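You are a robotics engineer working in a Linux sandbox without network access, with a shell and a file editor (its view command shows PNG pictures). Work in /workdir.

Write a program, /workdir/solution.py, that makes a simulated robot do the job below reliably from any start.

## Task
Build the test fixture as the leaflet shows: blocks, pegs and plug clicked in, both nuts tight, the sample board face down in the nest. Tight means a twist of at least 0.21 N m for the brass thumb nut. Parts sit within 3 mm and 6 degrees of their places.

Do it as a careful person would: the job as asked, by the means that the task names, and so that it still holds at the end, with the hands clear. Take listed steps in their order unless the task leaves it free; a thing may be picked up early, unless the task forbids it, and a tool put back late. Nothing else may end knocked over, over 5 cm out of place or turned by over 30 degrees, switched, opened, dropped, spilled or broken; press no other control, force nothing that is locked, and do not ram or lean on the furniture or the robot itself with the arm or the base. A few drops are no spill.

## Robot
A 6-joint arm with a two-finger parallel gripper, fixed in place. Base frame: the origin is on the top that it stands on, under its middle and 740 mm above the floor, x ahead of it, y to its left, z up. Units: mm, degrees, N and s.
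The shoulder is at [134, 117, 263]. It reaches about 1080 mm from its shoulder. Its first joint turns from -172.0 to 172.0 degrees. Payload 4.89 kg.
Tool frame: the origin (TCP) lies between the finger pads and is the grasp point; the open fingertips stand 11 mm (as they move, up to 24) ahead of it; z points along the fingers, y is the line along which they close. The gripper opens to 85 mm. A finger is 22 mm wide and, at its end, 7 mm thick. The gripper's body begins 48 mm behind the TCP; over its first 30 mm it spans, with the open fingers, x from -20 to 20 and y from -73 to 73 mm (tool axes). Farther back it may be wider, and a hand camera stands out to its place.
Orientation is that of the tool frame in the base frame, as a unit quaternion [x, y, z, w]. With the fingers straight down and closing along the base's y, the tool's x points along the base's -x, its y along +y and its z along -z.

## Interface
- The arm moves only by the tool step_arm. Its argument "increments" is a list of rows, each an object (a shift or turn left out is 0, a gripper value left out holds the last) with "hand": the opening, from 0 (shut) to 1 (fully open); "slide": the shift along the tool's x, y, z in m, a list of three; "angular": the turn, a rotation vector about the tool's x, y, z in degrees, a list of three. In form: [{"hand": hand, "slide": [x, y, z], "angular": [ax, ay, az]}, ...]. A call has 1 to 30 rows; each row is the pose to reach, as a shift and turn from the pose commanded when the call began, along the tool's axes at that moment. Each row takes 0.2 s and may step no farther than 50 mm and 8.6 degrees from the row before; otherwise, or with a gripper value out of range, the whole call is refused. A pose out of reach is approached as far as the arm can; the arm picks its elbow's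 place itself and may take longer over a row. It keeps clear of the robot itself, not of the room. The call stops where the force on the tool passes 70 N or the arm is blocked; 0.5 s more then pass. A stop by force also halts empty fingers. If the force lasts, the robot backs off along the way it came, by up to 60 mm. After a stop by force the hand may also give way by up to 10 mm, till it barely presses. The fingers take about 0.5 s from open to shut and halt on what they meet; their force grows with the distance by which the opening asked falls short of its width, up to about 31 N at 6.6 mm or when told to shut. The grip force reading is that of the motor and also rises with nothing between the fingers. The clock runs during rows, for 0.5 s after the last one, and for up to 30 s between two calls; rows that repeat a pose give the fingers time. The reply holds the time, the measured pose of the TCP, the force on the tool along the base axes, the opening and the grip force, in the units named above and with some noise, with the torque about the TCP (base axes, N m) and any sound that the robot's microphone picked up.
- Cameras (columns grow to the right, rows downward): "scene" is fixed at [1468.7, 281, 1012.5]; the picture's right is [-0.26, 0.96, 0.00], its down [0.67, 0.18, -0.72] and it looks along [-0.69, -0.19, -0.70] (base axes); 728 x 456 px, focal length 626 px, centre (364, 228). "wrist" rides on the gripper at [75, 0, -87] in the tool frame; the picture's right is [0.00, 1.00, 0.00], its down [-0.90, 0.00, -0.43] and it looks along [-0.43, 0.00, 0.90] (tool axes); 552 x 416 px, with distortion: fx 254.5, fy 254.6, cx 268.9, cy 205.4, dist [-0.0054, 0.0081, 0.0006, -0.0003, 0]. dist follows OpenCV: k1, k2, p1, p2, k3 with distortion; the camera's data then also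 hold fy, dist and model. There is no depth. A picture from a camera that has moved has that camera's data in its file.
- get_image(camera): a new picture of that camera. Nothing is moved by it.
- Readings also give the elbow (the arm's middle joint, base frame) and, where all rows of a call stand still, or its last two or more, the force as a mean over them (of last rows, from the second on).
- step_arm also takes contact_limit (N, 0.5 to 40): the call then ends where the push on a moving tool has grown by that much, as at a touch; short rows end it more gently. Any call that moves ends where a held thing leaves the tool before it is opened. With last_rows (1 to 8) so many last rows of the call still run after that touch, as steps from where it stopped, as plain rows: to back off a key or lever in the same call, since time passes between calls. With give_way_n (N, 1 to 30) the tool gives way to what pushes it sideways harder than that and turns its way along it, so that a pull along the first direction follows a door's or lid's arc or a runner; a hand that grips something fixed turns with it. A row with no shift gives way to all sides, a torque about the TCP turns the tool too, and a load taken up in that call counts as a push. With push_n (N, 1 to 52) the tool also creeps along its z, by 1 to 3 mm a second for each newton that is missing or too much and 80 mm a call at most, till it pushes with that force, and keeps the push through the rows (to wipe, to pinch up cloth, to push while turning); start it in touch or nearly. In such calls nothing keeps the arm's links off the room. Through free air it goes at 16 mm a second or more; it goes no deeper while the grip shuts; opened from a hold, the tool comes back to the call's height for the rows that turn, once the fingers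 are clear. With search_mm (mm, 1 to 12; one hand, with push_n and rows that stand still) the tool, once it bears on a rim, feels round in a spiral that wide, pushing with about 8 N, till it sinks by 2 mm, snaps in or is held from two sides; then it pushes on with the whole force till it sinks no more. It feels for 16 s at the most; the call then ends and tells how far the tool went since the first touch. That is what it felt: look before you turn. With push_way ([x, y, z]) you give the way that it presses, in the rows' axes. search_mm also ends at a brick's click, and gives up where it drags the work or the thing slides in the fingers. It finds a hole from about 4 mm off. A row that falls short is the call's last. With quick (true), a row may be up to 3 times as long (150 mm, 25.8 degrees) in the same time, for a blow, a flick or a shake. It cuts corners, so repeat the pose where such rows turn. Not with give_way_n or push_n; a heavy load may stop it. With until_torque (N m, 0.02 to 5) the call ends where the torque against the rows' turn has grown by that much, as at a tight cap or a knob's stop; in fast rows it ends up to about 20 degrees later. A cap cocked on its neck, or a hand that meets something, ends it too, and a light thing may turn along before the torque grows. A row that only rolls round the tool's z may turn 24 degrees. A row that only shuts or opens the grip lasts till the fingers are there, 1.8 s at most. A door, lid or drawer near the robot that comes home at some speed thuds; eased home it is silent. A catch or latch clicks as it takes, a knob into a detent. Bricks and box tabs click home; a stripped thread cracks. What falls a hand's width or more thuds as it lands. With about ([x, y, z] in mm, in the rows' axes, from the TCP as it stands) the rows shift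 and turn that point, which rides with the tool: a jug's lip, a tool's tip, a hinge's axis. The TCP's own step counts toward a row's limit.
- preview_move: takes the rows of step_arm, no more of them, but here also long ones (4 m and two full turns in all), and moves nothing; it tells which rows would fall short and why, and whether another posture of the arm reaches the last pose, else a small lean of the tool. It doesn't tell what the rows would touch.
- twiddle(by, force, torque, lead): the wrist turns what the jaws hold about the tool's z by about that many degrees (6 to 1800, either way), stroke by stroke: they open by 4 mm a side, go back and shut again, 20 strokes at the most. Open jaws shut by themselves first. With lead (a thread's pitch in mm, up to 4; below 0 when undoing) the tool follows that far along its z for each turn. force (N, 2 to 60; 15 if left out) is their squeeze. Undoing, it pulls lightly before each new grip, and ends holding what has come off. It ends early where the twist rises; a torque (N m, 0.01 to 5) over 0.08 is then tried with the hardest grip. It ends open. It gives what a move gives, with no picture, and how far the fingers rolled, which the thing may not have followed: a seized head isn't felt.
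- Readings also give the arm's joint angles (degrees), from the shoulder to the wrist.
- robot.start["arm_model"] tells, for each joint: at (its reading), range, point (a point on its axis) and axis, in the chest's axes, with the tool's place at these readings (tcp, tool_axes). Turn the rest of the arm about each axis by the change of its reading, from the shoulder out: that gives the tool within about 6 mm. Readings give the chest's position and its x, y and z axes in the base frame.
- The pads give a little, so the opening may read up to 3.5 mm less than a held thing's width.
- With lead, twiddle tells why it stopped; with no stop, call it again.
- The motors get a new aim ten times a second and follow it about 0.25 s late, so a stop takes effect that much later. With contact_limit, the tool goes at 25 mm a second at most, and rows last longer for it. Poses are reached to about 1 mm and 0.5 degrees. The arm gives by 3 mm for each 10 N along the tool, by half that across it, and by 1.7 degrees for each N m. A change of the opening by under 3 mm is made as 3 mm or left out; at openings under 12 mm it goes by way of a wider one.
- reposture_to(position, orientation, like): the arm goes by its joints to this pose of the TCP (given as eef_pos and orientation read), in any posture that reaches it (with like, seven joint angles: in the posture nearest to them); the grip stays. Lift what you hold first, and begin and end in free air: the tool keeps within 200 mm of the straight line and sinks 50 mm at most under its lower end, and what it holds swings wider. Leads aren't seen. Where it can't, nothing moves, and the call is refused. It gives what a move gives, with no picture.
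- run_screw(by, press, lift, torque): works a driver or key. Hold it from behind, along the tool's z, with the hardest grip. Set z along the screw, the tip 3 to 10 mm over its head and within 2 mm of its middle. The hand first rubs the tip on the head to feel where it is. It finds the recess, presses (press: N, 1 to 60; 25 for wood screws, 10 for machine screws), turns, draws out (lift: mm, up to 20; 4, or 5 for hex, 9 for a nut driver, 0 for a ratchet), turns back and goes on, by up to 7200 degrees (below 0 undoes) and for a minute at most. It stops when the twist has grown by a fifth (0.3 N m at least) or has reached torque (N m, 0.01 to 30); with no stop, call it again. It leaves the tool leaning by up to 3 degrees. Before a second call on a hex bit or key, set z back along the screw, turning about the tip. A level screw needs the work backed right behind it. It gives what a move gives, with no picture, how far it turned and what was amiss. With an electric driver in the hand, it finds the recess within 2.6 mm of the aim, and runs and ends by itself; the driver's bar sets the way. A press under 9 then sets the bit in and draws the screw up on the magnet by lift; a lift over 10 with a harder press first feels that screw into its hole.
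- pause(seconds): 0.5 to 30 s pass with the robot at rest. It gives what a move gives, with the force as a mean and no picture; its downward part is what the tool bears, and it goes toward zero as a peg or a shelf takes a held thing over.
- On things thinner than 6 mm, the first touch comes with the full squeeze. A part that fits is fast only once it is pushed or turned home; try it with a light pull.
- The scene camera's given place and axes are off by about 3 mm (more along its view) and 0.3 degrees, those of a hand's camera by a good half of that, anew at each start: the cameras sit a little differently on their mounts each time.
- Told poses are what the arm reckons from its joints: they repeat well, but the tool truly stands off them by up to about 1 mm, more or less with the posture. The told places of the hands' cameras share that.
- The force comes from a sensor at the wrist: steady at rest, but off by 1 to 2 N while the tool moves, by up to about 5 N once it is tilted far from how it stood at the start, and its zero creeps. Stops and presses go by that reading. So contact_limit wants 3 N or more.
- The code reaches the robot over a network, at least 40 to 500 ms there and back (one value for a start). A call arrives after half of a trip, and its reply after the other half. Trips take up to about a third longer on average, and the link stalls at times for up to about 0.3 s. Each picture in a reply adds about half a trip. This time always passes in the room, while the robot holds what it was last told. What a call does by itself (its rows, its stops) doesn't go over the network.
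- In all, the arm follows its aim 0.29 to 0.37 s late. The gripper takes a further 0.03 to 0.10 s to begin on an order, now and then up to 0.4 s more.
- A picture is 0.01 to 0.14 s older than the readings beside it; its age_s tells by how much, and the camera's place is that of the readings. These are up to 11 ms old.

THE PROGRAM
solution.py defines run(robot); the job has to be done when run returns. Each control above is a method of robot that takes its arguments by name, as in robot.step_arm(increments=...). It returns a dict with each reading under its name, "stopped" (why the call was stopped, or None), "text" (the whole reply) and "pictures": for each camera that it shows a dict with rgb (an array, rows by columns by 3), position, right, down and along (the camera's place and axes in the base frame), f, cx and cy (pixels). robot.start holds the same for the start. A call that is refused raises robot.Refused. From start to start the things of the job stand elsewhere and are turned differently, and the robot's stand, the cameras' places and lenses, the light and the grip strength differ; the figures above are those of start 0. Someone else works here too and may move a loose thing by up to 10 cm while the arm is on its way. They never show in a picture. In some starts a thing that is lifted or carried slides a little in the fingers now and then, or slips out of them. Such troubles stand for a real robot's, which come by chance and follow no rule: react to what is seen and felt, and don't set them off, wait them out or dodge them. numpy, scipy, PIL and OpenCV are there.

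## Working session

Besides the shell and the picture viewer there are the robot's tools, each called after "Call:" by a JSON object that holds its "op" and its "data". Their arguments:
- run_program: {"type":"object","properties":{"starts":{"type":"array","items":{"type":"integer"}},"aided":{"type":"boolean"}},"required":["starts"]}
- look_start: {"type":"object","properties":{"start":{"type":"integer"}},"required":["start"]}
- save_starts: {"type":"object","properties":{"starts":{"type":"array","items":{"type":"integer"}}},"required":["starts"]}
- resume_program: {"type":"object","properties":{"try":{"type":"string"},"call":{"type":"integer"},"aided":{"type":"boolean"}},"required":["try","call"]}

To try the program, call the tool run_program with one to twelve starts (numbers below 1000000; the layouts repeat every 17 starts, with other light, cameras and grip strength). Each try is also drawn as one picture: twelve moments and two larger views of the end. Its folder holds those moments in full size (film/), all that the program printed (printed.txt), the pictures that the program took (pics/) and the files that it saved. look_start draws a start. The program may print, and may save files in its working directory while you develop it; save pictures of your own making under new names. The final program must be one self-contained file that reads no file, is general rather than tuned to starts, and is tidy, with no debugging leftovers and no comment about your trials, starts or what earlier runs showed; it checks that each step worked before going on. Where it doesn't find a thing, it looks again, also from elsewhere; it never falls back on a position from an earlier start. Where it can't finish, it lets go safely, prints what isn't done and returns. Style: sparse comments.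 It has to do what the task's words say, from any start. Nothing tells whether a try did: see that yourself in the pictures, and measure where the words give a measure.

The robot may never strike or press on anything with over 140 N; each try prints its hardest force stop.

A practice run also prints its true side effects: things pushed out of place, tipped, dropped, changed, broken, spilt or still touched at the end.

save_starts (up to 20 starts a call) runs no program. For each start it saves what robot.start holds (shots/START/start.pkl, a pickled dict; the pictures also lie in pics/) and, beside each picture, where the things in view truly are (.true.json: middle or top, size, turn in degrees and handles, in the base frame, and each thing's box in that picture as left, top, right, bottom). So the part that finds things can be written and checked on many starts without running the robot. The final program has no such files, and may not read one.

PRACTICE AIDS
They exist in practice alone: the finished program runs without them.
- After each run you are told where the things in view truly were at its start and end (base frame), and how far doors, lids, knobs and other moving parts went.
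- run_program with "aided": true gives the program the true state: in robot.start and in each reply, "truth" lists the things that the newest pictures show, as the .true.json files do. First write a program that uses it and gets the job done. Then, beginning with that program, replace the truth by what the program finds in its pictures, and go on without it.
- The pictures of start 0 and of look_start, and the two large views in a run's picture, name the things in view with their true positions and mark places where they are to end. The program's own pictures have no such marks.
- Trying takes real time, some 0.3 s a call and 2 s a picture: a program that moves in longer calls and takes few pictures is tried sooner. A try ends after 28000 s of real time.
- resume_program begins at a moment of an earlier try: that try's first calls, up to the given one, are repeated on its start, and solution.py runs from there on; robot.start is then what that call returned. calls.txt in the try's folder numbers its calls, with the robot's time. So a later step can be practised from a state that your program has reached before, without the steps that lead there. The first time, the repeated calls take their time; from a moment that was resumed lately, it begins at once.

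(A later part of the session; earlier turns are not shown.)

```bash
cd /workdir; cat src/f_hand.py; cat src/z_dev.py
```

```text
# ---------------------------------------------------------------- taking and putting down

# width across the jaws, and height of the fingertips over the part's seat
HOLDS = {'red': (44, 2), 'yellow': (44, 2), 'blue': (44, 2), 'coupler': (32, 2), 'plug': (34, 10),
         'peg': (14, 2), 'spring': (16, 9), 'nut': (27.5, 4), 'plate': (14, 16)}
WAYS_ROUND = {'peg': range(0, 360, 90), 'spring': range(0, 360, 30), 'nut': range(0, 360, 30)}


class Grip:
    """A tool pose in a part's frame, with the middle of the fingertips `depth` beyond the point `tips`."""

    def __init__(self, width, tips, yaw=0.0, tilt=0.0, depth=0.0, cost=0.0, aside=0.0):
        self.width, self.cost = width, cost
        self.tool = shift(*tips) @ turn('z', yaw) @ DOWN @ turn('y', tilt) @ shift(aside, 0, depth - tip_ahead(width))

    def suits(self, pose):
        """Whether the hand comes from above and stays over the table for a part in this pose."""
        tool, hand = pose @ self.tool, hand_balls(round(self.width))
        return (tool[2, 2] < -0.45 and abs(tool[2, 1]) < 0.6
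                and (hand[:, :3] @ tool[2, :3] + tool[2, 3] - hand[:, 3]).min() > 0.7)


def upright_grips(kind):
    """The ways to take an upright part from above."""
    width, height = HOLDS[kind]
    if kind == 'plate':
        ways = [((-50, 0), yaw, tilt, 0) for yaw in (90, -90) for tilt in (0, 10, -10, 20, -20)]
    else:
        offsets = (0,) if kind in ('spring', 'nut') else (0, 1.5, -1.5, 3, -3, 4.5, -4.5)
        tilts = (0,) if kind == 'nut' else (0, 8, -8, 16, -16, 25, -25)
        ways = [(apply(turn('z', yaw), (offset, 0, 0))[:2], yaw, tilt, offset)
                for yaw, offset, tilt in product(WAYS_ROUND.get(kind, (0, 180)), offsets, tilts)]
    return [Grip(width, (*spot, height + 11 * abs(np.sin(np.radians(tilt)))), yaw, tilt, cost=abs(tilt) + abs(offset))
            for spot, yaw, tilt, offset in ways]


def board_grips():
    """Across the board's wide part, or from its label end to its notch where it stands out over the rest."""
    across = [Grip(56, (x, 0, 0), yaw, tilt, depth, abs(wrap(tilt, 180)) / 5 + abs(x + 27) / 4 + 2 * (6 - depth))
              for x, yaw, tilt, depth in product((-27, -15, -3), (0, 180), range(-180, 180, 10), (6, 4, 2.5, 1))]
    along = [Grip(51.5, (-16.3, -21, -1), 90 * side, -tilt * side, cost=5 + tilt / 5)
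             for side in (1, -1) for tilt in (15, 22, 30, 38)]
    points = part_points('board')
    return [grip for grip in across + along if apply(inv(grip.tool), points)[:, 2].min() > -42]


@lru_cache(maxsize=None)
def all_grips(kind):
    """The ways to take a part by its body from any side."""
    if kind in ('plate', 'board'):
        return board_grips() if kind == 'board' else upright_grips(kind)
    _, _, z0, z1, lx, ly, round_ = SHAPES[kind][0]
    depths = (5, 3, 1, -1) if round_ else (5, 3, 1, -1, -3.5)
    ways = product(range(0, 360, 30 if round_ else 90), range(0, 360, 10), depths, (0, 3, -3, 6, -6, 8, -8))
    return [Grip(lx if yaw % 180 else ly, (0, 0, (z0 + z1) / 2), yaw, tilt, depth, abs(aside) / 3 - depth, aside)
            for yaw, tilt, depth, aside in ways]


def way_in(tool, length=70):
    return [tool @ shift(z=-back) for back in (0, length / 4, length / 2, length)]


class Hand(Bench):
    """Takes parts, carries them and puts them down."""

    def __init__(self, robot):
        super().__init__(robot)
        self.held = self.grip = self.in_hand = None
        self.taken_from = {}

    def plan(self, name, grips, goals):
        """The cheapest grip that is clear at the part and at one of the goals, that goal, and the wrist's posture."""
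        place = self.at[name]
        options = [(grip.cost + 30 * tucked + self.arm.effort(place @ grip.tool, tucked=tucked) / 100, grip, tucked)
                   for grip, tucked in product(grips, (False, True))]
        best, choice = -0.5, None
        for _, grip, tucked in cheapest(options):
            at_part = self.clear(name, place, grip, 10, tucked, best)
            if at_part <= best + 0.1:
                continue
            efforts = np.array([self.arm.effort(place @ grip.tool, goal @ grip.tool, tucked=tucked) for goal in goals])
            for k in np.argsort(efforts)[:min(16, np.isfinite(efforts).sum())]:
                gap = min(at_part, self.clear(name, goals[k], grip, 6, tucked, best))
                if gap > best + 0.1:
                    best, choice = gap, (grip, goals[k], tucked)
                if gap > 0.8:
                    return choice
        if choice is None:
            raise Cramped(f'no room to take the {name}')
        return choice

    def clear(self, name, place, grip, slack, tucked, least=-0.5):
        """The hand's least gap on its way to a part and up with it; stops early below `least`."""
        tool = place @ grip.tool
        gap = self.room.clearance([tool], grip.width + slack, None, (name,), tucked)
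        if gap <= least:
            return gap
        return min(gap, self.room.clearance(way_in(tool)[1:], grip.width + slack, None, (name,), tucked),
                   self.room.clearance([tool, raised(tool, 70)], grip.width - 2, None, (name,), tucked))

    def fetch(self, name, grips, goals):
        """Looks at a part from close by, takes it and lifts it; returns the goal that suits the grip."""
        for _ in range(5):
            grip, goal, tucked = self.plan(name, grips, goals)
            before = self.at[name]
            self.arm.travel(way_in(before @ grip.tool)[-1], grip.width + 12, tucked)
            if not self.confirm(name, self.snap()):
                raise Lost(f'the {name} is not where it was')
            if apart(before, self.at[name]) < 8 and self.clear(name, self.at[name], grip, 10, tucked) > -0.5:
                break
        else:
            raise Lost(f'the {name} does not stay in one place')
        self.take(name, grip)
        start = self.arm.aim
        self.arm.follow([raised(start, dz) for dz in (3, 6, 10, 14, 20, 30, 45) + (60, 70) * (name == 'plate')])
        return goal

    def take(self, name, grip):
        tool = self.at[name] @ grip.tool
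        self.arm.line(tool @ shift(z=-32), opening=grip.width + 10)
        self.arm.settle(tool, contact_limit=8)
        if not self.arm.grasp(grip.width):
            self.arm.set_opening(max(self.arm.opening, grip.width) + 10)
            raise Lost(f'the {name} was not gripped')
        off = between(tool, self.arm.pose)
        self.held, self.grip = name, grip
        self.taken_from.setdefault(name, []).append(self.at.pop(name))
        self.in_hand = inv(grip.tool @ shift(off[0], 0, off[2]) @ turn('y', off[4]))
        self.arm.load = balls(apply(self.in_hand, part_points(kind_of(name))), 0)
        self.in_tray.pop(name, None)

    def let_go(self, place=None, slack=10, back=70):
        if self.held:
            self.at[self.held] = self.arm.pose @ self.in_hand if place is None else place
        self.held = self.arm.load = None
        self.arm.set_opening(self.arm.opening + slack)
        self.back_off(back)

    def back_off(self, length):
        start = self.arm.aim
        self.arm.follow([start @ shift(z=-length * share) for share in (0.05, 0.12, 0.25, 0.45, 0.7, 1)])

    def carry(self, goal, above):
        """Brings the held part over its goal; returns the tool's pose for the part at the goal."""
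        tool = goal @ inv(self.in_hand)
        self.arm.travel(raised(tool, above), tucked=self.arm.tucked, low=self.held != 'plate')
        return tool

    def set_down(self, goal):
        tool = self.carry(goal, 30)
        if not self.arm.line(raised(tool, 10), step=5, contact_limit=6):
            self.arm.line(raised(tool, -8), step=2, contact_limit=4)
        self.let_go(goal)

    def free_places(self, name, stance):
        """Poses for a part in this stance on bare table; one on its side has its top to the table's edge."""
        kind, base = kind_of(name), self.at['base']
        radius = norm(apply(stance, part_points(kind))[:, :2], axis=1).max()
        grid = np.array(list(product(range(-330, 331, 30), range(-140, 86, 25), [10.0])))
        room = distances(apply(base, grid), *self.room.solids(('table', name))).min(axis=0) - radius
        merit = np.where(room > 12, np.minimum(room, 55) - norm(grid[:, :2] - (0, -125), axis=1) / 12, -np.inf)
        if name in self.at:
            merit[norm((apply(base, grid) - self.at[name][:3, 3])[:, :2], axis=1) < 35] = -np.inf
        top, places = stance[:2, 2], []
        yaws = range(0, 360, 30) if norm(top) < 0.5 else np.arange(-130, -49, 20) - np.degrees(np.arctan2(*top[::-1]))
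        while len(places) < 4 * len(yaws) and merit.max() > -np.inf:
            spot = grid[np.argmax(merit)]
            handy = any(self.room.clearance([base @ flat(*spot[:2], yaw, 30) @ DOWN], 50, without=(name,)) > 2
                        for yaw in range(0, 360, 90))
            places += [base @ flat(*spot[:2], yaw) @ stance for yaw in yaws if handy]
            merit[norm(grid - spot, axis=1) < (70 if handy else 1)] = -np.inf
        return places

    def put_aside(self):
        """Sets the held part down on a free spot, or else where it came from."""
        name, grip, tucked = self.held, self.grip, self.arm.tucked
        origin = self.taken_from[name][0 if name == 'plate' else -1]
        stance = min(stances(kind_of(name)), key=lambda stance: slant(stance, origin))
        places = [(self.arm.effort(at @ grip.tool, tucked=tucked), at) for at in self.free_places(name, stance)]
        free = (at for _, at in cheapest(places) if self.clear(name, at, grip, 10, tucked) > 0)
        self.set_down(next(free, origin))
        self.forget(name)

    def regrasp(self, name, wanted):
        """Moves a part to a free spot, in the first of the wanted stances that one grip can give it."""
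        grips = [grip for grip in all_grips(kind_of(name)) if grip.suits(self.at[name])]
        for stance in wanted:
            with suppress(Cramped):
                suited = [grip for grip in grips if grip.suits(stance)]
                self.set_down(self.fetch(name, suited, self.free_places(name, stance)))
                return self.forget(name)
        raise Cramped(f'no room to take the {name}')

    def drag(self, name):
        """Puts the shut fingertips on a part and draws it away from what stands next to it."""
        place, solids = self.at[name], self.room.solids(('table', name))
        points = apply(place, part_points(kind_of(name)))
        middle = apply(place, (-16, 0, 0) if name == 'board' else middle_of(kind_of(name)))
        middle[2] = points[norm(points[:, :2] - middle[:2], axis=1) < 10, 2].max()
        options = []
        for angle in range(0, 360, 20):
            move = apply(turn('z', angle), (50, 0, 0))
            gaps = [least_gap(solids, balls(points + share * move, 0)) for share in np.linspace(0, 1, 6)]
            if min(gaps) > gaps[0] - 2 and self.on_bench(middle + move, 70):
                options.append((-sum(gaps), move))
        for (_, move), tilt, yaw in product(cheapest(options)[:4], (0, 15, -15), range(0, 360, 30)):
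            tool = shift(*middle) @ turn('z', yaw) @ DOWN @ turn('y', tilt) @ shift(z=-tip_ahead(0) - abs(tilt) / 5)
            way = [shift(*share * move) @ tool for share in np.linspace(0, 1, 20)]
            slid_off = [raised(pose, points[:, 2].min() - middle[2] + 1) for pose in way[4::3]]
            if self.room.clearance([raised(tool, 50), *way[::3], *slid_off], 0, without=(name, 'table')) > 0.5:
                self.arm.travel(raised(tool, 50), 0)
                self.arm.line(raised(tool, 10), step=10, contact_limit=4)
                self.arm.line(raised(tool, -6), step=2, contact_limit=4)
                self.arm.call([raised(pose, self.height_over(tool)) for pose in way], push_n=7)
                self.at[name] = shift(*move / 2) @ place
                self.back_off(60)
                break

    def height_over(self, tool):
        return self.arm.pose[2, 3] - tool[2, 3]


# ======================= development hooks
import pickle, sys, inspect, traceback, time as _time
np.set_printoptions(suppress=True, precision=2, linewidth=200)
_TRUE = {'red': 'red probe block', 'yellow': 'yellow probe block', 'blue': 'blue probe block', 'coupler': 'coil coupler', 'plate': 'nest plate',
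         'board': 'sample board', 'spring': 'green spring', 'peg': 'white guide peg', 'nut': 'brass thumb nut', 'plug': 'plug', 'leaflet': 'leaflet'}
_log = open('log.txt', 'w')
def log(*a):
    print(*a, file=_log); _log.flush()
def _where():
    return '<'.join(f.function for f in inspect.stack()[2:9] if f.function not in ('run', '_run', 'wrapped', 'build', 'call', 'follow', 'line', 'attempt', '_new_fetch', '_new_carry', '_new_plan', '_move_fetch', '_new_tighten', '<module>', '<listcomp>', '_run_code', '_run_module_as_main', 'run_path', '_run_module_code'))
class _Spy:
    truth = []
    def __init__(self, robot):
        self.robot, self.start, self.Refused, self.n, self.job = robot, robot.start, robot.Refused, 0, None
        self.k = 0
    def step_arm(self, **k):
        r = self.robot.step_arm(**k); self.k += 1
        extra = '; '.join(l for l in r['text'].split('\n') if not l.startswith(('chest', 'elbow', 'joint', 'eef', 'orient', 'wrist_f', 'torque', 'opening', 'grip_f', 'time', 'mean f')))
        log('%d t%.0f' % (self.k, r['time']), _where()[:48], len(k['increments']), {a: b for a, b in k.items() if a != 'increments'} or '', r['eef_pos'], 'F', r['wrist_force'], 'tq', r['torque'], 'o', r['opening'], 'g', r['grip_force'], extra)
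        return r
    def reposture_to(self, **k):
        r = self.robot.reposture_to(**k); self.k += 1; log(self.k, 'reposture', r['joint angles'], r['opening'], r['stopped']); return r
    def pause(self, **k):
        self.k += 1
        return self.robot.pause(**k)
    def get_image(self, camera):
        r = self.robot.get_image(camera=camera); self.n += 1; self.k += 1
        j = self.job; w = _where()
        name = '%03d_%s_%s' % (self.n, w.split('<')[1 if '<' in w else 0], (j.held or '').replace(' ', ''))
        d = dict(r); d.update(tool=j.arm.pose, opening=j.arm.opening, at=dict(j.at), held=j.held, in_hand=getattr(j, 'in_hand', None), lens=j.lens_error, tint=j.tint, in_tray=dict(j.in_tray))
        pickle.dump(d, open(name + '.pkl', 'wb')); cv2.imwrite(name + '.png', r['pictures'][camera]['rgb'][..., ::-1])
        s = ''; _Spy.truth = r.get('truth', []) + _Spy.truth[:40] * (w.count('look_round') > 0)
        if j.held and 'truth' in r and camera == 'wrist':
            kind = kind_of(j.held); P = j.arm.pose @ j.in_hand
            pts = part_points(kind); mid = apply(P, (pts.min(0) + pts.max(0)) / 2)
            T = [t for t in r['truth'] if _TRUE[kind] in t['name']]
            if T:
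                t = min(T, key=lambda t: norm(t['centre'] - mid))
                s = 'HELD %s off(tool) %s tilt %s/%.0f yaw %s/%.0f' % (j.held, j.arm.pose[:3, :3].T @ (t['centre'] - mid), t['tilt'], np.degrees(np.arccos(np.clip(P[2, 2], -1, 1))), t['yaw'], yaw_of(P))
        log('%d PIC' % self.k, name, s)
        return r
_run = run
_init = Bench.__init__
def _new_init(self, robot):
    robot.job = self; self.held = None; _init(self, robot)
Bench.__init__ = _new_init
_fit = fit
def fit(*a, **k):
    x, q = _fit(*a, **k); log('      fit', _where()[:50], x, '%.2f' % q); return x, q
_match = match
def match(*a, **k):
    p, q = _match(*a, **k); log('      match', _where()[:50], p[:2, 3], '%.0f %.2f' % (yaw_of(p), q)); return p, q
_climb = climb
def climb(views, kind, poses, *a):
    r = _climb(views, kind, poses, *a)
    if len(views) == 1: log('      climb', _where()[:40], kind, 'q%.2f' % r[2][0], between(poses[0], r[0][0]).round(1))
    return r
_near = pose_near
def pose_near(views, kind, point, *a):
    t0 = _time.time(); P, q = _near(views, kind, point, *a); m = apply(P, middle_of(kind))
    T = [t for t in _Spy.truth if _TRUE[kind] in t['name']]; t = min(T, key=lambda t: norm(t['centre'] - m)) if T else None
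    log('POSE', kind, len(views), 'q%.2f' % q, m.round(), 'tilt %.0f' % slant(P, np.eye(4)), t and 'err %s true tilt %s' % ((m - t['centre']).round(1), t['tilt']), '%.0fs' % (_time.time() - t0))
    return P, q
_plan = Hand.plan
def _new_plan(self, name, grips, goals):
    t0 = _time.time(); g, goal, tk = _plan(self, name, grips, goals); dn = lambda p: np.degrees(np.arccos(np.clip(-(p @ g.tool)[2, 2], -1, 1)))
    log('      plan', name, len(grips), 'w%.0f cost %.1f lean %.0f->%.0f' % (g.width, g.cost, dn(self.at[name]), dn(goal)), 'goal tilt %.0f' % slant(goal, np.eye(4)), 'tucked' * tk, '%.1fs' % (_time.time() - t0))
    return g, goal, tk
Hand.plan = _new_plan
DROP = 0.0
_fetch = Hand.fetch
def _new_fetch(self, name, grips, goals):
    goal = _fetch(self, name, grips, goals)
    if not hasattr(self, 'rng'): self.rng = np.random.default_rng(int(abs(self.robot.start['pictures'].get('scene', {'position': (1, 2, 3)})['position'][0] * 1000))); self.dropped = set()
    if name not in self.dropped and self.rng.random() < (DROP.get(kind_of(name), 0) if isinstance(DROP, dict) else DROP):
        self.dropped.add(name); log('FORCED DROP', name)
        self.arm.line(raised(self.arm.aim, -self.rng.uniform(15, 35)) @ nudge([*self.rng.uniform(-3, 3, 2), 0, *self.rng.uniform(-7, 7, 3)]), rest=1)
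        self.arm.set_opening(self.arm.opening + 5); raise Lost('forced')
    return goal
Hand.fetch = _new_fetch
MOVE = 0.0
_fetch2 = Hand.fetch
def _move_fetch(self, name, grips, goals):
    if not hasattr(self, 'rng2'): self.rng2 = np.random.default_rng(int(abs(self.robot.start['pictures'].get('scene', {'position': (1, 2, 3)})['position'][1] * 1000))); self.moved = set()
    thing = self.in_tray.get(name, name)
    if name not in self.moved and self.rng2.random() < MOVE * (3 if thing in ('plate', 'board') else 1) and thing in OUTLINES and self.at[thing][2, 3] < 25:
        self.moved.add(name); a, d = self.rng2.uniform(0, 360), self.rng2.uniform(15, 100); P = self.at[thing]
        new = shift(*P[:3, 3]) @ turn('z', a) @ shift(d) @ turn('z', self.rng2.uniform(-20, 20) - a) @ rotation(P)
        if least_gap(self.room.solids(('table', 'rest', thing, *self.in_tray)), balls(apply(new, part_points(thing)), 0)) > 3:
            log('FORCED MOVE', thing, name, '%.0f' % d); self.move_to(thing, new)
    return _fetch2(self, name, grips, goals)
Hand.fetch = _move_fetch
_tighten = Job.tighten
def _new_tighten(self, *a):
    _tighten(self, *a); log('FORCED nothing: turned %.0f twist %.2f' % (self.turned, self.arm.torque[2]))
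Job.tighten = _new_tighten
_carry = Hand.carry
FALL = {}
def _new_carry(self, *a):
    if not hasattr(self, 'rng3'): self.rng3 = np.random.default_rng(int(abs(self.robot.start['pictures'].get('scene', {'position': (1, 2, 3)})['position'][2] * 1000))); self.fallen = []
    if self.fallen.count(self.held) < (2 if self.held == 'plate' else 1) and self.rng3.random() < FALL.get(kind_of(self.held), 0):
        self.fallen.append(self.held)
        to = raised(a[0] @ inv(self.in_hand), a[1]); way = self.held != 'plate' and self.arm.low_route(to, self.arm.opening) or self.arm.route(to, self.arm.opening)
        if way:
            share = self.rng3.uniform(0.3, 1.0); log('FORCED FALL', self.held, '%.2f' % share)
            self.arm.follow(way[:max(1, int(share * len(way)))]); self.arm.set_opening(self.arm.opening + 5); raise Lost('forced')
    r = _carry(self, *a)
    if 'truth' in self.robot.start: self.snap()
    return r
Hand.carry = _new_carry
_tinit = Trouble.__init__
def _new_tinit(self, *a):
    log('TROUBLE', type(self).__name__, a, _where()); _tinit(self, *a)
Trouble.__init__ = _new_tinit
def run(robot):
    try:
        _run(_Spy(robot))
    except Exception:
        print(traceback.format_exc().split('\n')[-2]); log(traceback.format_exc())
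```

```bash
cd /workdir; cat src/g_job.py
```

```text
# ---------------------------------------------------------------- the job

PITCH, THREAD_TURN = 1.25, 2100
TIGHT, TIGHT_ENOUGH = 0.38, 0.24


class Job(Hand):
    def __init__(self, robot):
        super().__init__(robot)
        self.leaflet_home, self.turned = None, 0.0

    def push(self, force, search):
        down = self.arm.aim[2, :3] * -1
        options = {'push_way': down.tolist()} if down[2] < 0.999 else {}
        if search:
            options['search_mm'] = search
        self.arm.call([self.arm.aim] * 3, push_n=force, **options)

    def click_in(self, name, place):
        kind = kind_of(name)
        ways = [place @ turn('z', yaw) for yaw in WAYS_ROUND.get(kind, (0, 180))]
        if kind != 'peg':
            ways = [min(ways, key=lambda way: abs(wrap(yaw_of(way) - yaw_of(self.at[name]))))]
        goal = self.fetch(name, upright_grips(kind), ways)
        for search, force in ((3, 30), (5, 36), (7, 42)):
            tool = self.carry(goal, 30)
            self.arm.settle(raised(tool, TONGUE + 7), contact_limit=10)
            self.push(force, search)
            if self.arm.heard('snap') and self.height_over(tool) < 7:
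                self.let_go(goal, 6)
                return
            self.arm.line(raised(self.arm.aim, 25), step=5)
        raise Trouble(f'the {name} did not click in')

    def lower(self, goal, start, enough, force, searches=(0, 2, 3, 5, 0)):
        """Lowers the held part over posts or between guides, feeling for the way if it lands on them."""
        name, tool = self.held, self.carry(goal, start + 15)
        if not self.arm.line(raised(tool, start), step=5, contact_limit=max(force, 6)):
            self.arm.settle(raised(tool, start))
        for search in searches:
            self.arm.line(shift(*self.arm.aim[:2, 3] - tool[:2, 3], -3) @ tool, step=4, contact_limit=force)
            if self.height_over(tool) < enough:
                self.let_go(goal, 8)
                if not (self.confirm(name, self.snap()) and self.sits(name, goal)):
                    raise Lost(f'the {name} does not sit in its place')
                return
            if search:
                self.push(max(force, 5), search)
        self.arm.line(raised(self.arm.aim, start + 15 - self.height_over(tool)), step=5)
        raise Trouble(f'the {name} did not go down')

    def thread_on(self, name, place, *lowering):
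        """Lowers a spring or the plate over the posts."""
        kind = kind_of(name)
        ways = [place @ turn('z', yaw) for yaw in WAYS_ROUND.get(kind, (0,))]
        self.lower(self.fetch(name, upright_grips(kind), ways), *lowering)

    def screw_on(self, name, place):
        goal = self.fetch(name, upright_grips('nut'), [place @ turn('z', yaw) for yaw in WAYS_ROUND['nut']])
        tool = self.carry(goal, 35)
        self.arm.settle(raised(tool, 19), contact_limit=8)
        self.push(6, 2)
        if self.height_over(tool) > 13:
            raise Trouble(f'the {name} did not find its post')
        self.at[name], self.held, self.arm.load, self.turned = goal, None, None, 0.0
        seated = flat(*self.arm.pose[:2, 3], 0, tool[2, 3]) @ DOWN
        for _ in range(3):
            with suppress(Trouble):
                self.tighten(name, seated @ turn('z', -self.arm.joints(seated)[5]))
                if self.turned < 0.6 * THREAD_TURN:
                    break
                return self.let_go()
        raise (Stuck if self.turned > 360 else Lost)(f'the {name} does not run down and get tight')

    def tighten(self, name, seated):
        """Turns the nut down in strokes; `seated` is the tool on the tight nut, its last joint at 0."""
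        def tool(angle):
            return raised(seated, PITCH * (high - angle) / 360) @ turn('z', angle)

        def free(angle):
            gap = self.room.clearance([seated @ turn('z', angle)], width + 10, None, (name,), self.arm.tucked)
            return abs(angle) < 170 and gap > 1

        width, twists, zero = HOLDS['nut'][0], None, None
        low = high = roll = self.arm.joints(self.arm.aim)[5]
        while free(low - 5):
            low -= 5
        while free(high + 5):
            high += 5
        for _ in range(300):
            if self.turned > 2 * THREAD_TURN or high - low < 30:
                break
            if zero is None or high - roll < (30 if twists is None else 6):
                self.arm.set_opening(width + 10)
                zero = self.arm.torque[2]
                if apart(self.arm.aim, self.arm.pose) > 1:
                    self.arm.aim = self.arm.pose
                self.arm.follow([tool(angle) for angle in np.linspace(roll, low, 17)] + [tool(low)])
                zero = (zero + self.arm.torque[2]) / 2
                if not self.arm.grasp(width):
                    break
                roll = self.arm.joints(self.arm.aim)[5]
            if twists is None:
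                angles = np.linspace(roll, high, int(abs(high - roll) / 16) + 2)
                if self.arm.call([tool(angle) for angle in angles], until_torque=0.15):
                    twists = []
            else:
                self.arm.call([tool(roll + 3.5)] * 2)
                twists.append(self.arm.torque[2] - zero)
            before, roll = roll, self.arm.joints(self.arm.aim)[5]
            self.turned += roll - before
            # a weak grip rides over the nut's facets; the peaks of the twist then tell how tight it is
            if twists and (twists[-1] > TIGHT or len(twists) > 36 and sorted(twists)[-3] > TIGHT_ENOUGH):
                return
            if twists and len(twists) > 20 and max(twists) < 0.12:
                twists = None
        raise Trouble(f'the {name} does not get tight')

    # ------------------------------------------------------------ the sample board

    def free_edge(self, grip):
        """A pose for the board on the base, its wide end over the front edge, where the grip can reach it."""
        solids, points = self.room.solids(('base', 'board')), part_points('board')
        for x in (-18, 10, -45, 40, 108):
            edge = self.at['base'] @ flat(x, -65.5, 90, BASE_TOP + 2)
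            if (least_gap(solids, balls(np.vstack([apply(raised(edge, dz), points) for dz in (0, 22)]), 0)) > 1
                    and self.room.clearance(way_in(edge @ grip.tool, 45), 68, without=('board',)) > -1):
                return edge
        raise Stuck('no room to turn the board over')

    def flip_board(self, name):
        """Sets the board on the base's edge, takes it from the side and lays it on the table face down."""
        grip = Grip(56, (-28, 0, 0), 180, 76, 11)
        edge = self.free_edge(grip)
        grips = [other for other in all_grips(name) if other.suits(self.at[name]) and other.suits(edge)]
        self.set_down(raised(self.fetch(name, grips, [raised(edge, 7)]), -7))
        for _ in range(3):
            before = self.at[name]
            self.arm.travel(before @ grip.tool @ shift(z=-45), 68)
            if not self.confirm(name, self.snap()):
                raise Lost('the board is not at the edge')
            if apart(before, self.at[name]) < 5:
                break
        self.take(name, grip)
        self.arm.line(raised(self.arm.aim, 80), step=12)
        arc, resting = self.lay_down_arc()
        self.arm.travel(raised(arc[0], 40))
        self.arm.settle(raised(arc[0], 6), contact_limit=6)
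        self.arm.follow(arc + arc[-1:])
        self.let_go(resting, 12)
        if not self.confirm(name, self.look(resting[:3, 3], 190)):
            raise Lost('the board does not lie face down')

    def lay_down_arc(self):
        """Tool poses that set the coil end on a free spot and pivot the board flat between the fingers."""
        pivot = apply(self.in_hand, (-28, 0, 0))
        options = []
        for x, y, heading in product(range(-90, 91, 30), (-125, -140), range(0, 360, 15)):
            spot = self.at['base'] @ flat(x, y, heading)
            resting = spot @ FACE_DOWN
            boards = [spot @ shift(38, 0, 7) @ turn('y', lean) @ shift(-38) @ turn('x', 180)
                      for lean in np.linspace(45, 9, 20)]
            first = boards[0] @ inv(self.in_hand)
            arc = [shift(*apply(board, (-28, 0, 0))) @ rotation(first) @ turn('y', swing) @ shift(*-pivot)
                   for board, swing in zip(boards, np.linspace(0, 18, 20))]
            options.append((self.arm.effort(first, arc[-1]) / 20 + abs(x) / 30 + abs(y + 125) / 5, arc, resting))
        solids = self.room.solids(('table',))
        for _, arc, resting in cheapest(options):
            way = [raised(arc[0], 40), arc[0], *way_in(arc[-1])]
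            if (least_gap(solids, balls(apply(resting, part_points('board')), 0)) > 16
                    and self.room.clearance(way, 68, without=('table',)) > 8):
                return arc, resting
        raise Trouble('no room to lay the board down')

    def lay_in_nest(self, name, nest):
        grips = [Grip(56, (-3, 0, 0), yaw, 180 + tilt, depth, abs(tilt) / 10 - depth)
                 for yaw, tilt, depth in product((0, 180), (5, -5, 20, -20), (4.5, 4, 3.5, 3, 2))]
        self.lower(self.fetch(name, grips, [nest]), 22, 5.5, 3, (2, 3, 5, 0))

    # ------------------------------------------------------------ the leaflet

    def leaflet_spot(self):
        """The nearest place to its own that the leaflet can be carried to and where the shoulder passes it."""
        base, now, home = self.at['base'], self.at['leaflet'], self.leaflet_home
        foot = apply(inv(EASEL), oblong(420, 192, 4, 0, 0, 96, spacing=15)[:, :3])
        points = np.vstack([part_points('leaflet', 25), foot])
        solids = self.room.solids(('table', 'leaflet'))

        def gap(pose):
            return least_gap(solids, balls(apply(pose, points), 0))

        steps = product(range(-40, 181, 20), range(-40, 181, 20), range(-30, 16, 5))
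        for dx, dy, yaw in sorted(steps, key=lambda step: norm(np.array(step) * (1, 1, 3))):
            middle = home[:3, 3] + base[:3, :3] @ (dx, dy, 0)
            goal = shift(*middle) @ turn('z', yaw) @ rotation(home)
            if (apply(inv(base) @ goal, foot)[:, 1].max() < 470 and shoulder_gap(goal) > 18 and gap(goal) > 25
                    and all(gap(pose) > min(gap(now) - 2, 3) for pose in straight(now, goal, 20, 5))):
                return goal
        raise Trouble('no room for the leaflet')

    def move_leaflet(self, goal):
        """Takes the leaflet by its top edge and carries it just over the table."""
        place = self.at['leaflet']
        grips = [(abs(tilt) + self.arm.effort(place @ hold, goal @ hold) / 100, hold)
                 for yaw, tilt in product((0, 180), (0, 15, -15, 30, -30))
                 for hold in [shift(0, 300, -3) @ turn('x', -90) @ Grip(6, (0, 0, -22), yaw, tilt).tool]]
        for _, hold in cheapest(grips):
            if self.room.clearance(way_in(place @ hold, 90) + way_in(goal @ hold, 90), 50, without=('leaflet',)) > 15:
                break
        else:
            raise Trouble('the leaflet is out of reach')
        self.arm.travel(place @ hold @ shift(z=-90), 50)
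        self.arm.line(place @ hold @ shift(z=-45))
        self.arm.settle(place @ hold, contact_limit=5)
        self.arm.set_opening(0)
        if 1 < self.arm.opening < 14:
            for target, options in ((raised(self.arm.aim, 7), {'step': 2}),
                                    (raised(goal @ hold, 7), {'step': 5, 'twist': 1, 'contact_limit': 8})):
                if self.arm.opening > 1:
                    self.arm.line(target, **options)
            self.arm.line(raised(self.arm.aim, (place @ hold - self.arm.aim)[2, 3]), step=2, rest=1, contact_limit=8)
            self.at['leaflet'] = self.arm.pose @ inv(hold)
        self.let_go(slack=47, back=90)

    def clear_leaflet(self):
        """Moves the leaflet back a little where the arm's shoulder would brush it."""
        for _ in range(4):
            if shoulder_gap(self.at['leaflet']) > 3:
                return
            if self.leaflet_home is None:
                self.leaflet_home = self.at['leaflet']
            self.move_leaflet(self.leaflet_spot())
            self.see_leaflet()
        raise Trouble('the leaflet stays in the way')

    def return_leaflet(self):
        for _ in range(4):
            self.see_leaflet()
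            if apart(self.at['leaflet'], self.leaflet_home) < 20:
                return
            self.move_leaflet(self.leaflet_home)
        raise Trouble('the leaflet may not be back in its place')

    # ------------------------------------------------------------ the whole

    def steps(self):
        """The leaflet's steps in order: the part, how it is fitted, and its place."""
        base = self.at['base']
        plate = base @ shift(NEST_X, 0, BASE_TOP + SPRING_HIGH)
        slot = {name: base @ shift(x, y, BASE_TOP) for name, (x, y, _, _) in SLOTS.items()}
        steps = [(name, self.click_in, slot[name]) for name in ('red', 'yellow', 'blue', 'coupler')]
        steps += [(f'spring {k + 1}', self.thread_on, base @ shift(*post, BASE_TOP), 57, 8, 6)
                  for k, post in enumerate(sorted(THREADED + PLAIN))]
        steps += [('plate', self.thread_on, plate, 40, 9, 8)]
        steps += [(f'nut {k + 1}', self.screw_on, base @ shift(*post, plate[2, 3] + PLATE_THICK))
                  for k, post in enumerate(THREADED)]
        steps += [(f'peg {k + 1}', self.click_in, plate @ shift(*socket, PLATE_THICK))
                  for k, socket in enumerate(SOCKETS)]
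        return steps + [('plug', self.click_in, slot['plug']),
                        ('board', self.lay_in_nest, plate @ shift(z=PLATE_THICK + 7) @ turn('x', 180))]

    def attempt(self, name, step=None, place=None, *arguments, cramped=0):
        """Does a step; where it goes wrong, the part is put down or found, set right and taken again.

        Without a step, the part is only set on the table the right way up.
        """
        wanted = stances(kind_of(name))
        for _ in range(18):
            try:
                if self.held:
                    self.put_aside()
                if name not in self.at:
                    self.locate(name, place)
                if step in (self.thread_on, self.lay_in_nest) and self.sits(name, place):
                    return None
                ready = name == 'plate' or slant(self.at[name], wanted[0]) < 1
                if ready and not cramped and (step or self.at[name][2, 3] < 12):
                    return step and step(name, place, *arguments)
                if cramped > 1 and (step or name == 'board'):
                    self.make_room(name)
                elif name == 'board' and not cramped and self.at[name][2, 2] > -0.3:
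                    self.flip_board(name)
                else:
                    self.regrasp(name, wanted)
                cramped = 0
            except Stuck:
                raise
            except Cramped:
                cramped += 1
            except Trouble as trouble:
                self.recover(name, trouble)
        raise Trouble(f'the {name} could not be fitted')

    def recover(self, name, trouble):
        if self.held and isinstance(trouble, Lost):
            self.at[name] = raised(self.arm.pose @ self.in_hand, 10 - (self.arm.pose @ self.in_hand)[2, 3])
            self.held = self.arm.load = None
        if not self.held and self.arm.aim[2, 3] < 160:
            self.back_off(50)
        if name in self.at and not self.holder_moved(name):
            self.forget(name)

    def make_room(self, name):
        """Stands the nearest loose part aside, or else draws the part into the open."""
        near = [other for other in self.at if kind_of(other) in CORES and other not in (name, *self.done)
                and apart(self.at[other], self.at[name]) < 55]
        if near:
            other = min(near, key=lambda other: apart(self.at[other], self.at[name]))
            self.attempt(other, cramped=1)
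        else:
            self.drag(name)
        self.forget(name)

    def build(self):
        far = self.first_look()
        self.clear_leaflet()
        self.find_kit(self.measure_base(far))
        self.attempt('board')
        for name, *step in self.steps():
            self.attempt(name, *step)
            self.done.append(name)

    def leave(self):
        """Puts down what is still held, moves the hand clear and puts the leaflet back."""
        if self.held:
            with suppress(Trouble):
                self.put_aside()
        if self.held or self.arm.aim[2, 3] < 190:
            self.let_go()
        if self.leaflet_home is not None:
            self.return_leaflet()


def run(robot):
    job = Job(robot)
    for stage in (job.build, job.leave):
        try:
            stage()
        except Exception as trouble:
            print(f'Stopped: {trouble}.')
    parts = (*POCKETS['block tray'], *POCKETS['spring tray'], 'plate', 'board')
    missing = [name for name in parts if name not in job.done]
    print('Not fitted: ' + ', '.join(missing) if missing else 'The fixture is built.')
```

```bash
cd /workdir; cat src/a_geometry.py
```

```text
"""Builds the test fixture: blocks, springs, nest plate, nuts, pegs, plug and sample board."""
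from contextlib import suppress
from functools import lru_cache
from itertools import islice, product

import cv2
import numpy as np
from numpy.linalg import inv, norm
from scipy.optimize import least_squares
from scipy.spatial.transform import Rotation


class Trouble(Exception):
    """A step did not work out."""


class Lost(Trouble):
    """A part has left the fingers, or is not where it was."""


class Cramped(Trouble):
    """A part cannot be taken as it lies."""


class Bump(Trouble):
    """The hand has run into something."""


class Stuck(Trouble):
    """Trying again would not help."""


# ---------------------------------------------------------------- poses (4 x 4, mm, degrees)

def shift(x=0.0, y=0.0, z=0.0):
    pose = np.eye(4)
    pose[:3, 3] = x, y, z
    return pose


def turn(axis, degrees):
    i, j = {'x': (1, 2), 'y': (2, 0), 'z': (0, 1)}[axis]
    c, s = np.cos(np.radians(degrees)), np.sin(np.radians(degrees))
    pose = np.eye(4)
    pose[i, i], pose[i, j], pose[j, i], pose[j, j] = c, -s, s, c
    return pose


def nudge(six):
    pose = shift(*six[:3])
    pose[:3, :3] = Rotation.from_rotvec(six[3:6], degrees=True).as_matrix()
    return pose


def between(a, b):
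    step = inv(a) @ b
    return np.r_[step[:3, 3], Rotation.from_matrix(step[:3, :3]).as_rotvec(degrees=True)]


def flat(x, y, yaw, z=0.0):
    return shift(x, y, z) @ turn('z', yaw)


def raised(pose, dz):
    return shift(z=dz) @ pose


def rotation(pose):
    return shift(*-pose[:3, 3]) @ pose


def apply(pose, points):
    return np.asarray(points, float) @ pose[:3, :3].T + pose[:3, 3]


def yaw_of(pose):
    return np.degrees(np.arctan2(pose[1, 0], pose[0, 0]))


def wrap(degrees, period=360):
    return (degrees + period / 2) % period - period / 2


def slant(a, b):
    """The angle between the ways that are up for a thing in two poses."""
    return np.degrees(np.arccos(np.clip(a[2, :3] @ b[2, :3], -1, 1)))


def apart(a, b):
    return norm(a[:2, 3] - b[:2, 3])


def straight(a, b, step, twist):
    move = between(a, b)
    n = int(np.ceil(max(norm(move[:3]) / step, norm(move[3:]) / twist, 1e-6)))
    return [a @ nudge(move * k / n) for k in range(1, n + 1)]


def cheapest(options):
    """The options (cost, ...) that can be had at all, in the order of their cost."""
    return sorted((option for option in options if option[0] < np.inf), key=lambda option: option[0])


DOWN = turn('y', 180)


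# ---------------------------------------------------------------- the arm and its hand

SHOULDER = np.array([60.0, 0.0, 263.0])
UPPER, FORE, SIDE, WRIST, TOOL = 425.0, 392.0, 134.0, 100.0, 242.0
JOINT_RANGE = np.array([[-165, -85, 6, -61, -160, -172], [165, 105, 157, 262, 160, 172]])
LENS = shift(75, 0, -87) @ turn('y', -25.5)


def forward(q):
    """The tool's pose and the arm's corner points for the six joint angles."""
    waist = shift(*SHOULDER) @ turn('z', q[0])
    upper = waist @ turn('y', q[1])
    fore = upper @ shift(z=UPPER) @ turn('y', q[2])
    wrist = fore @ shift(0, SIDE, FORE) @ turn('y', -q[3])
    tool = wrist @ shift(x=WRIST) @ turn('x', 90 - q[4]) @ DOWN @ turn('z', q[5]) @ shift(z=TOOL)
    corners = [apply(upper, [0, SIDE, 0]), apply(fore, [0, SIDE, 0]), fore[:3, 3],
               apply(fore, [0, 0, FORE]), wrist[:3, 3], apply(wrist, [WRIST, 0, 0])]
    return tool, np.array(corners)


def inverse(pose, tucked=False):
    """The joint angles for a tool pose, elbow up; None where there are none.

    A tucked wrist points back at the robot, which lets the hand come nearer to the stand.
    """
    centre = apply(pose, [0, 0, -TOOL]) - SHOULDER
    radius = norm(centre[:2])
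    if radius < SIDE + 5:
        return None
    waist = np.degrees(np.arctan2(centre[1], centre[0]) - np.arcsin(SIDE / radius))
    local = turn('z', -waist) @ pose
    z, side = local[:3, 2], -1 if tucked else 1
    swing = side * np.degrees(np.arccos(np.clip(z[1], -1, 1)))
    pitch = np.degrees(np.arctan2(-side * z[0], -side * z[2]))
    roll = yaw_of(inv(turn('y', pitch) @ turn('x', 90 - swing) @ DOWN) @ local)
    x, _, h = apply(turn('z', -waist), centre) - WRIST * turn('y', pitch)[:3, 0]
    cosine = (x * x + h * h - UPPER ** 2 - FORE ** 2) / (2 * UPPER * FORE)
    if abs(cosine) > 1:
        return None
    elbow = np.arccos(cosine)
    lift = np.degrees(np.arctan2(x, h) - np.arctan2(FORE * np.sin(elbow), UPPER + FORE * cosine))
    elbow = np.degrees(elbow)
    return np.array([waist, lift, elbow, (lift + elbow - pitch + 76) % 360 - 76, swing, roll])


def in_range(q):
    return q is not None and (JOINT_RANGE[0] <= q).all() and (q <= JOINT_RANGE[1]).all() and abs(q[4]) > 20


def tip_ahead(opening):
    """How far the fingertips stand ahead of the TCP."""
    return np.sqrt(57.15 ** 2 - (opening / 2 - 5.5) ** 2) - 32.8


def finger_boxes(opening):
    """Each as two opposite corners in the tool frame; the two fingertips come first."""
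    y, z = opening / 2, tip_ahead(opening)
    one = [((-11, y, z - 20), (11, y + 7.5, z)), ((-11, y, z - 38), (11, y + 15, z - 20)),
           ((-15, y + 4, z - 62), (15, y + 32, z - 38)), ((-20, 8, -92), (20, max(y + 32, 64), z - 62))]
    return [np.array(box) * (1, side, 1) for box in one for side in (1, -1)]


def skin(box, spacing):
    low, high = np.min(box, axis=0), np.max(box, axis=0)
    axes = [np.linspace(a, b, int(np.ceil((b - a) / spacing)) + 1) for a, b in zip(low, high)]
    points = np.array(list(product(*axes)))
    return points[((points == low) | (points == high)).any(axis=1)]


def balls(points, radius):
    return np.c_[points, np.full(len(points), radius)]


@lru_cache(maxsize=None)
def hand_balls(opening):
    """The hand as balls (x, y, z, radius) whose radii include a safety margin."""
    fingers = finger_boxes(opening)
    boxes = [(box, 5, 0.0) for box in fingers[:2]] + [(box, 7, 1.0) for box in fingers[2:4]]
    boxes += [(box, 9, 2.5) for box in fingers[4:]]
    boxes += [(((-20, -30, -80), (20, 30, -48)), 10, 2.5), (((-50, -22, -122), (-30, 22, -78)), 10, 3.0),
              (((58, -22, -110), (90, 22, -74)), 10, 4.0)]
    axis = [(0, 0, z) for z in range(-260, -95, 15)]
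    return np.vstack([balls(skin(box, gap), radius) for box, gap, radius in boxes] + [balls(axis, 46)])


def arm_balls(q):
    """The links; the last 18 balls are the wrist."""
    corners = forward(q)[1]
    radii = (62, 70, 58, 56, 54)
    return np.vstack([balls(np.linspace(*corners[k:k + 2], 9), radius) for k, radius in enumerate(radii)])


def housing_balls(waist):
    """The shoulder's housing, which stands out to the arm's left."""
    angle = np.radians(np.arange(0, 360, 30))
    cap = np.c_[42 * np.cos(angle), np.full(12, 185), 42 * np.sin(angle)]
    frame = shift(*SHOULDER) @ turn('z', waist)
    return np.vstack([balls(apply(frame, cap), 28), balls(apply(frame, [(0, y, 0) for y in range(0, 135, 22)]), 66)])


# ---------------------------------------------------------------- the kit

def prism(lx, ly, z0, z1, x=0.0, y=0.0, round_=False):
    return x, y, z0, z1, lx, ly, round_


def disc(diameter, z0, z1, x=0.0, y=0.0):
    return prism(diameter, diameter, z0, z1, x, y, True)


BASE_TOP, TRAY_TOP, PLATE_THICK, SPRING_HIGH, TONGUE = 34.0, 14.0, 10.0, 22.0, 8.0
NEST_X = -17.5
THREADED = ((-97.5, -50.0), (62.5, 50.0))
PLAIN = ((-97.5, 50.0), (62.5, -50.0))
SLOTS = {'red': (-46.5, 0, 8.5, 36.5), 'yellow': (-29.5, 0, 8.5, 36.5), 'blue': (-12.5, 0, 8.5, 36.5),
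         'coupler': (10.5, -8, 12.6, 24.6), 'plug': (106.5, 0, 8.5, 24.5)}
SOCKETS = ((-30, 36), (-30, -36), (30, 19), (30, -36))
BLOCK = [prism(12, 44, 0, 14), prism(8, 36, -8, 0), prism(3, 38, 14, 26)]
SHAPES = {
    'stand': [prism(298, 376, 0, 113, 5, -35), disc(176, 0, 345, 60, 0)],
    'column': [disc(60, 0, 1500, -90, -160)],
    'table': [prism(4000, 4000, -200, 0)],
    'base': [prism(250, 155, 0, BASE_TOP), prism(28, 26, 0, 8, -138), prism(28, 26, 0, 8, 138)]
            + [disc(8, BASE_TOP, 82, *at) for at in THREADED] + [disc(8, BASE_TOP, 75, *at) for at in PLAIN],
    'plate': [prism(190, 130, 0, 10), prism(14, 30, 10, 32, -50, 0), prism(14, 30, 10, 32, 50, -7),
              prism(8, 56, 10, 15, -40, 0)],
    'leaflet': [prism(426, 306, -8, 2, 0, 150)],
    'block tray': [prism(200, 70, 0, TRAY_TOP)],
    'spring tray': [prism(220, 100, 0, 13)],
    'rest': [prism(110, 42, 0, TRAY_TOP)],
    'red': BLOCK, 'yellow': BLOCK, 'blue': BLOCK,
    'coupler': [prism(20, 32, 0, 14), prism(12, 24, -8, 0), disc(16, 14, 17)],
    'plug': [prism(16, 34, 0, 31), prism(8, 24, -8, 0), prism(12, 30, 31, 34)],
    'peg': [prism(14, 14, 0, 13), prism(8, 8, -8, 0), prism(11, 11, 13, 16)],
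    'spring': [disc(15, 0, SPRING_HIGH)],
    'nut': [disc(27.5, 5, 15), disc(15, 0, 5)],
    'board': [prism(51.3, 56, -2, 2, -16.35, 0), prism(32.7, 39, -2, 2, 25.65, 8.5),
              prism(25, 36, 2, 7, 26.5, 8.5), prism(12, 16, 2, 8.5, 3.7, -20.3)],
}
SHAPES['plate with window'] = [prism(60.7, 130, 0, 10, -64.65), prism(83.6, 130, 0, 10, 53.2), *SHAPES['plate'][1:],
                               *(prism(46, 36.7, 0, 10, -11.45, y) for y in (-46.65, 46.65))]
POCKETS = {
    'block tray': {name: (38 * k - 76, 0, 14) for k, name in enumerate(('blue', 'coupler', 'red', 'plug', 'yellow'))},
    'spring tray': {**{f'spring {k + 1}': (40 * k - 85, 25, 8) for k in range(4)},
                    **{f'peg {k + 1}': (40 * k - 85, -25, 14) for k in range(4)},
                    'nut 1': (82.5, -25, 13), 'nut 2': (82.5, 25, 13)},
}
FIXED = ('stand', 'column', 'table')
SUPPORTS = ('base', 'plate', 'block tray', 'spring tray', 'rest')
EASEL = shift(z=7) @ turn('x', 60)
FACE_DOWN = shift(z=6.4) @ turn('y', -5.2) @ turn('x', 181.6)


def kind_of(name):
    return name.rstrip(' 0123456789')


def part_points(kind, spacing=8):
    return np.vstack([skin(((x - lx / 2, y - ly / 2, z0), (x + lx / 2, y + ly / 2, z1)), spacing)
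                      for x, y, z0, z1, lx, ly, _ in SHAPES[kind]])


def middle_of(kind):
    points = part_points(kind)
    return (points.min(axis=0) + points.max(axis=0)) / 2


def solids_of(things):
    """The prisms of things given as {name: pose}: their inverse poses, half sizes and corner radii."""
    rows = [(inv(pose @ shift(x, y, (z0 + z1) / 2)), (lx / 2, ly / 2, (z1 - z0) / 2), lx / 2 * round_)
            for name, pose in things.items() for x, y, z0, z1, lx, ly, round_ in SHAPES[kind_of(name)]]
    return [np.array(column) for column in zip(*rows)]


def distances(points, frames, half, corner):
    """The signed distance of each point from each solid."""
    out = np.abs(points @ frames[:, :3, :3].transpose(0, 2, 1) + frames[:, None, :3, 3]) - half[:, None]
    side, top = out[..., :2] + corner[:, None, None], out[..., 2]
    side = norm(np.maximum(side, 0), axis=2) + np.minimum(side.max(axis=2), 0) - corner[:, None]
    return np.hypot(np.maximum(side, 0), np.maximum(top, 0)) + np.minimum(np.maximum(side, top), 0)


def least_gap(solids, spheres):
    """The least distance between the spheres and the solids, up to 40 mm."""
    middle = spheres[:, :3].mean(axis=0)
    reach = (norm(spheres[:, :3] - middle, axis=1) + spheres[:, 3]).max()
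    near = distances(middle[None], *solids)[:, 0] < reach + 40
    if not near.any():
        return 40.0
    return min(40.0, (distances(spheres[:, :3], *(column[near] for column in solids)) - spheres[:, 3]).min())


class Room:
    """Where the things are, and how near the arm comes to them."""

    def __init__(self):
        self.at = {name: np.eye(4) for name in FIXED}

    def solids(self, without=()):
        return solids_of({'plate with window' if name == 'plate' else name: pose
                          for name, pose in self.at.items() if name not in without})

    def floors(self, point):
        """The heights of the level tops at or next to a point."""
        return [0.0] + [self.at[name][2, 3] + SHAPES[name][0][3] for name in SUPPORTS
                        if name in self.at and not self.off([name], 12)(point)]

    def off(self, names, margin=0):
        """A test for points that do not lie over the named things."""
        def test(points):
            free = True
            for name in names:
                if name in self.at:
                    x, y, _, _, lx, ly, _ = SHAPES[kind_of(name)][0]
                    local = apply(inv(self.at[name]), points)
                    free &= (np.abs(local[..., :2] - (x, y)) > (lx / 2 + margin, ly / 2 + margin)).any(axis=-1)
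            return free & np.ones(points.shape[:-1], bool)
        return test

    def clearance(self, poses, opening, load=None, without=(), tucked=False):
        """The least gap of hand, load and arm over the tool poses; very negative if one is out of reach."""
        joints = [inverse(pose, tucked) for pose in poses]
        if not all(in_range(q) for q in joints):
            return -1000.0
        for_hand, for_arm = self.solids(without), self.solids((*without, 'stand'))
        hand = hand_balls(round(opening))
        if load is not None:
            hand = np.vstack([hand, load])
        least = 40.0
        for pose, q in zip(poses, joints):
            placed = np.c_[apply(pose, hand[:, :3]), hand[:, 3]]
            arm = arm_balls(q)
            body = np.vstack([housing_balls(q[0]), arm[:-18]])
            own = norm(placed[::4, None, :3] - body[:, :3], axis=2) - placed[::4, 3:] - body[:, 3]
            least = min(least, least_gap(for_hand, placed), least_gap(for_arm, arm[1:]),
                        own.min() + (-9 if tucked else 14))
            if least < -10:
                break
        return least


def shoulder_gap(leaflet, waists=range(-170, 171, 5)):
    """How near the shoulder's housing comes to the leaflet at these angles of the first joint."""
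    return least_gap(solids_of({'leaflet': leaflet}), np.vstack([housing_balls(waist) for waist in waists]))
```

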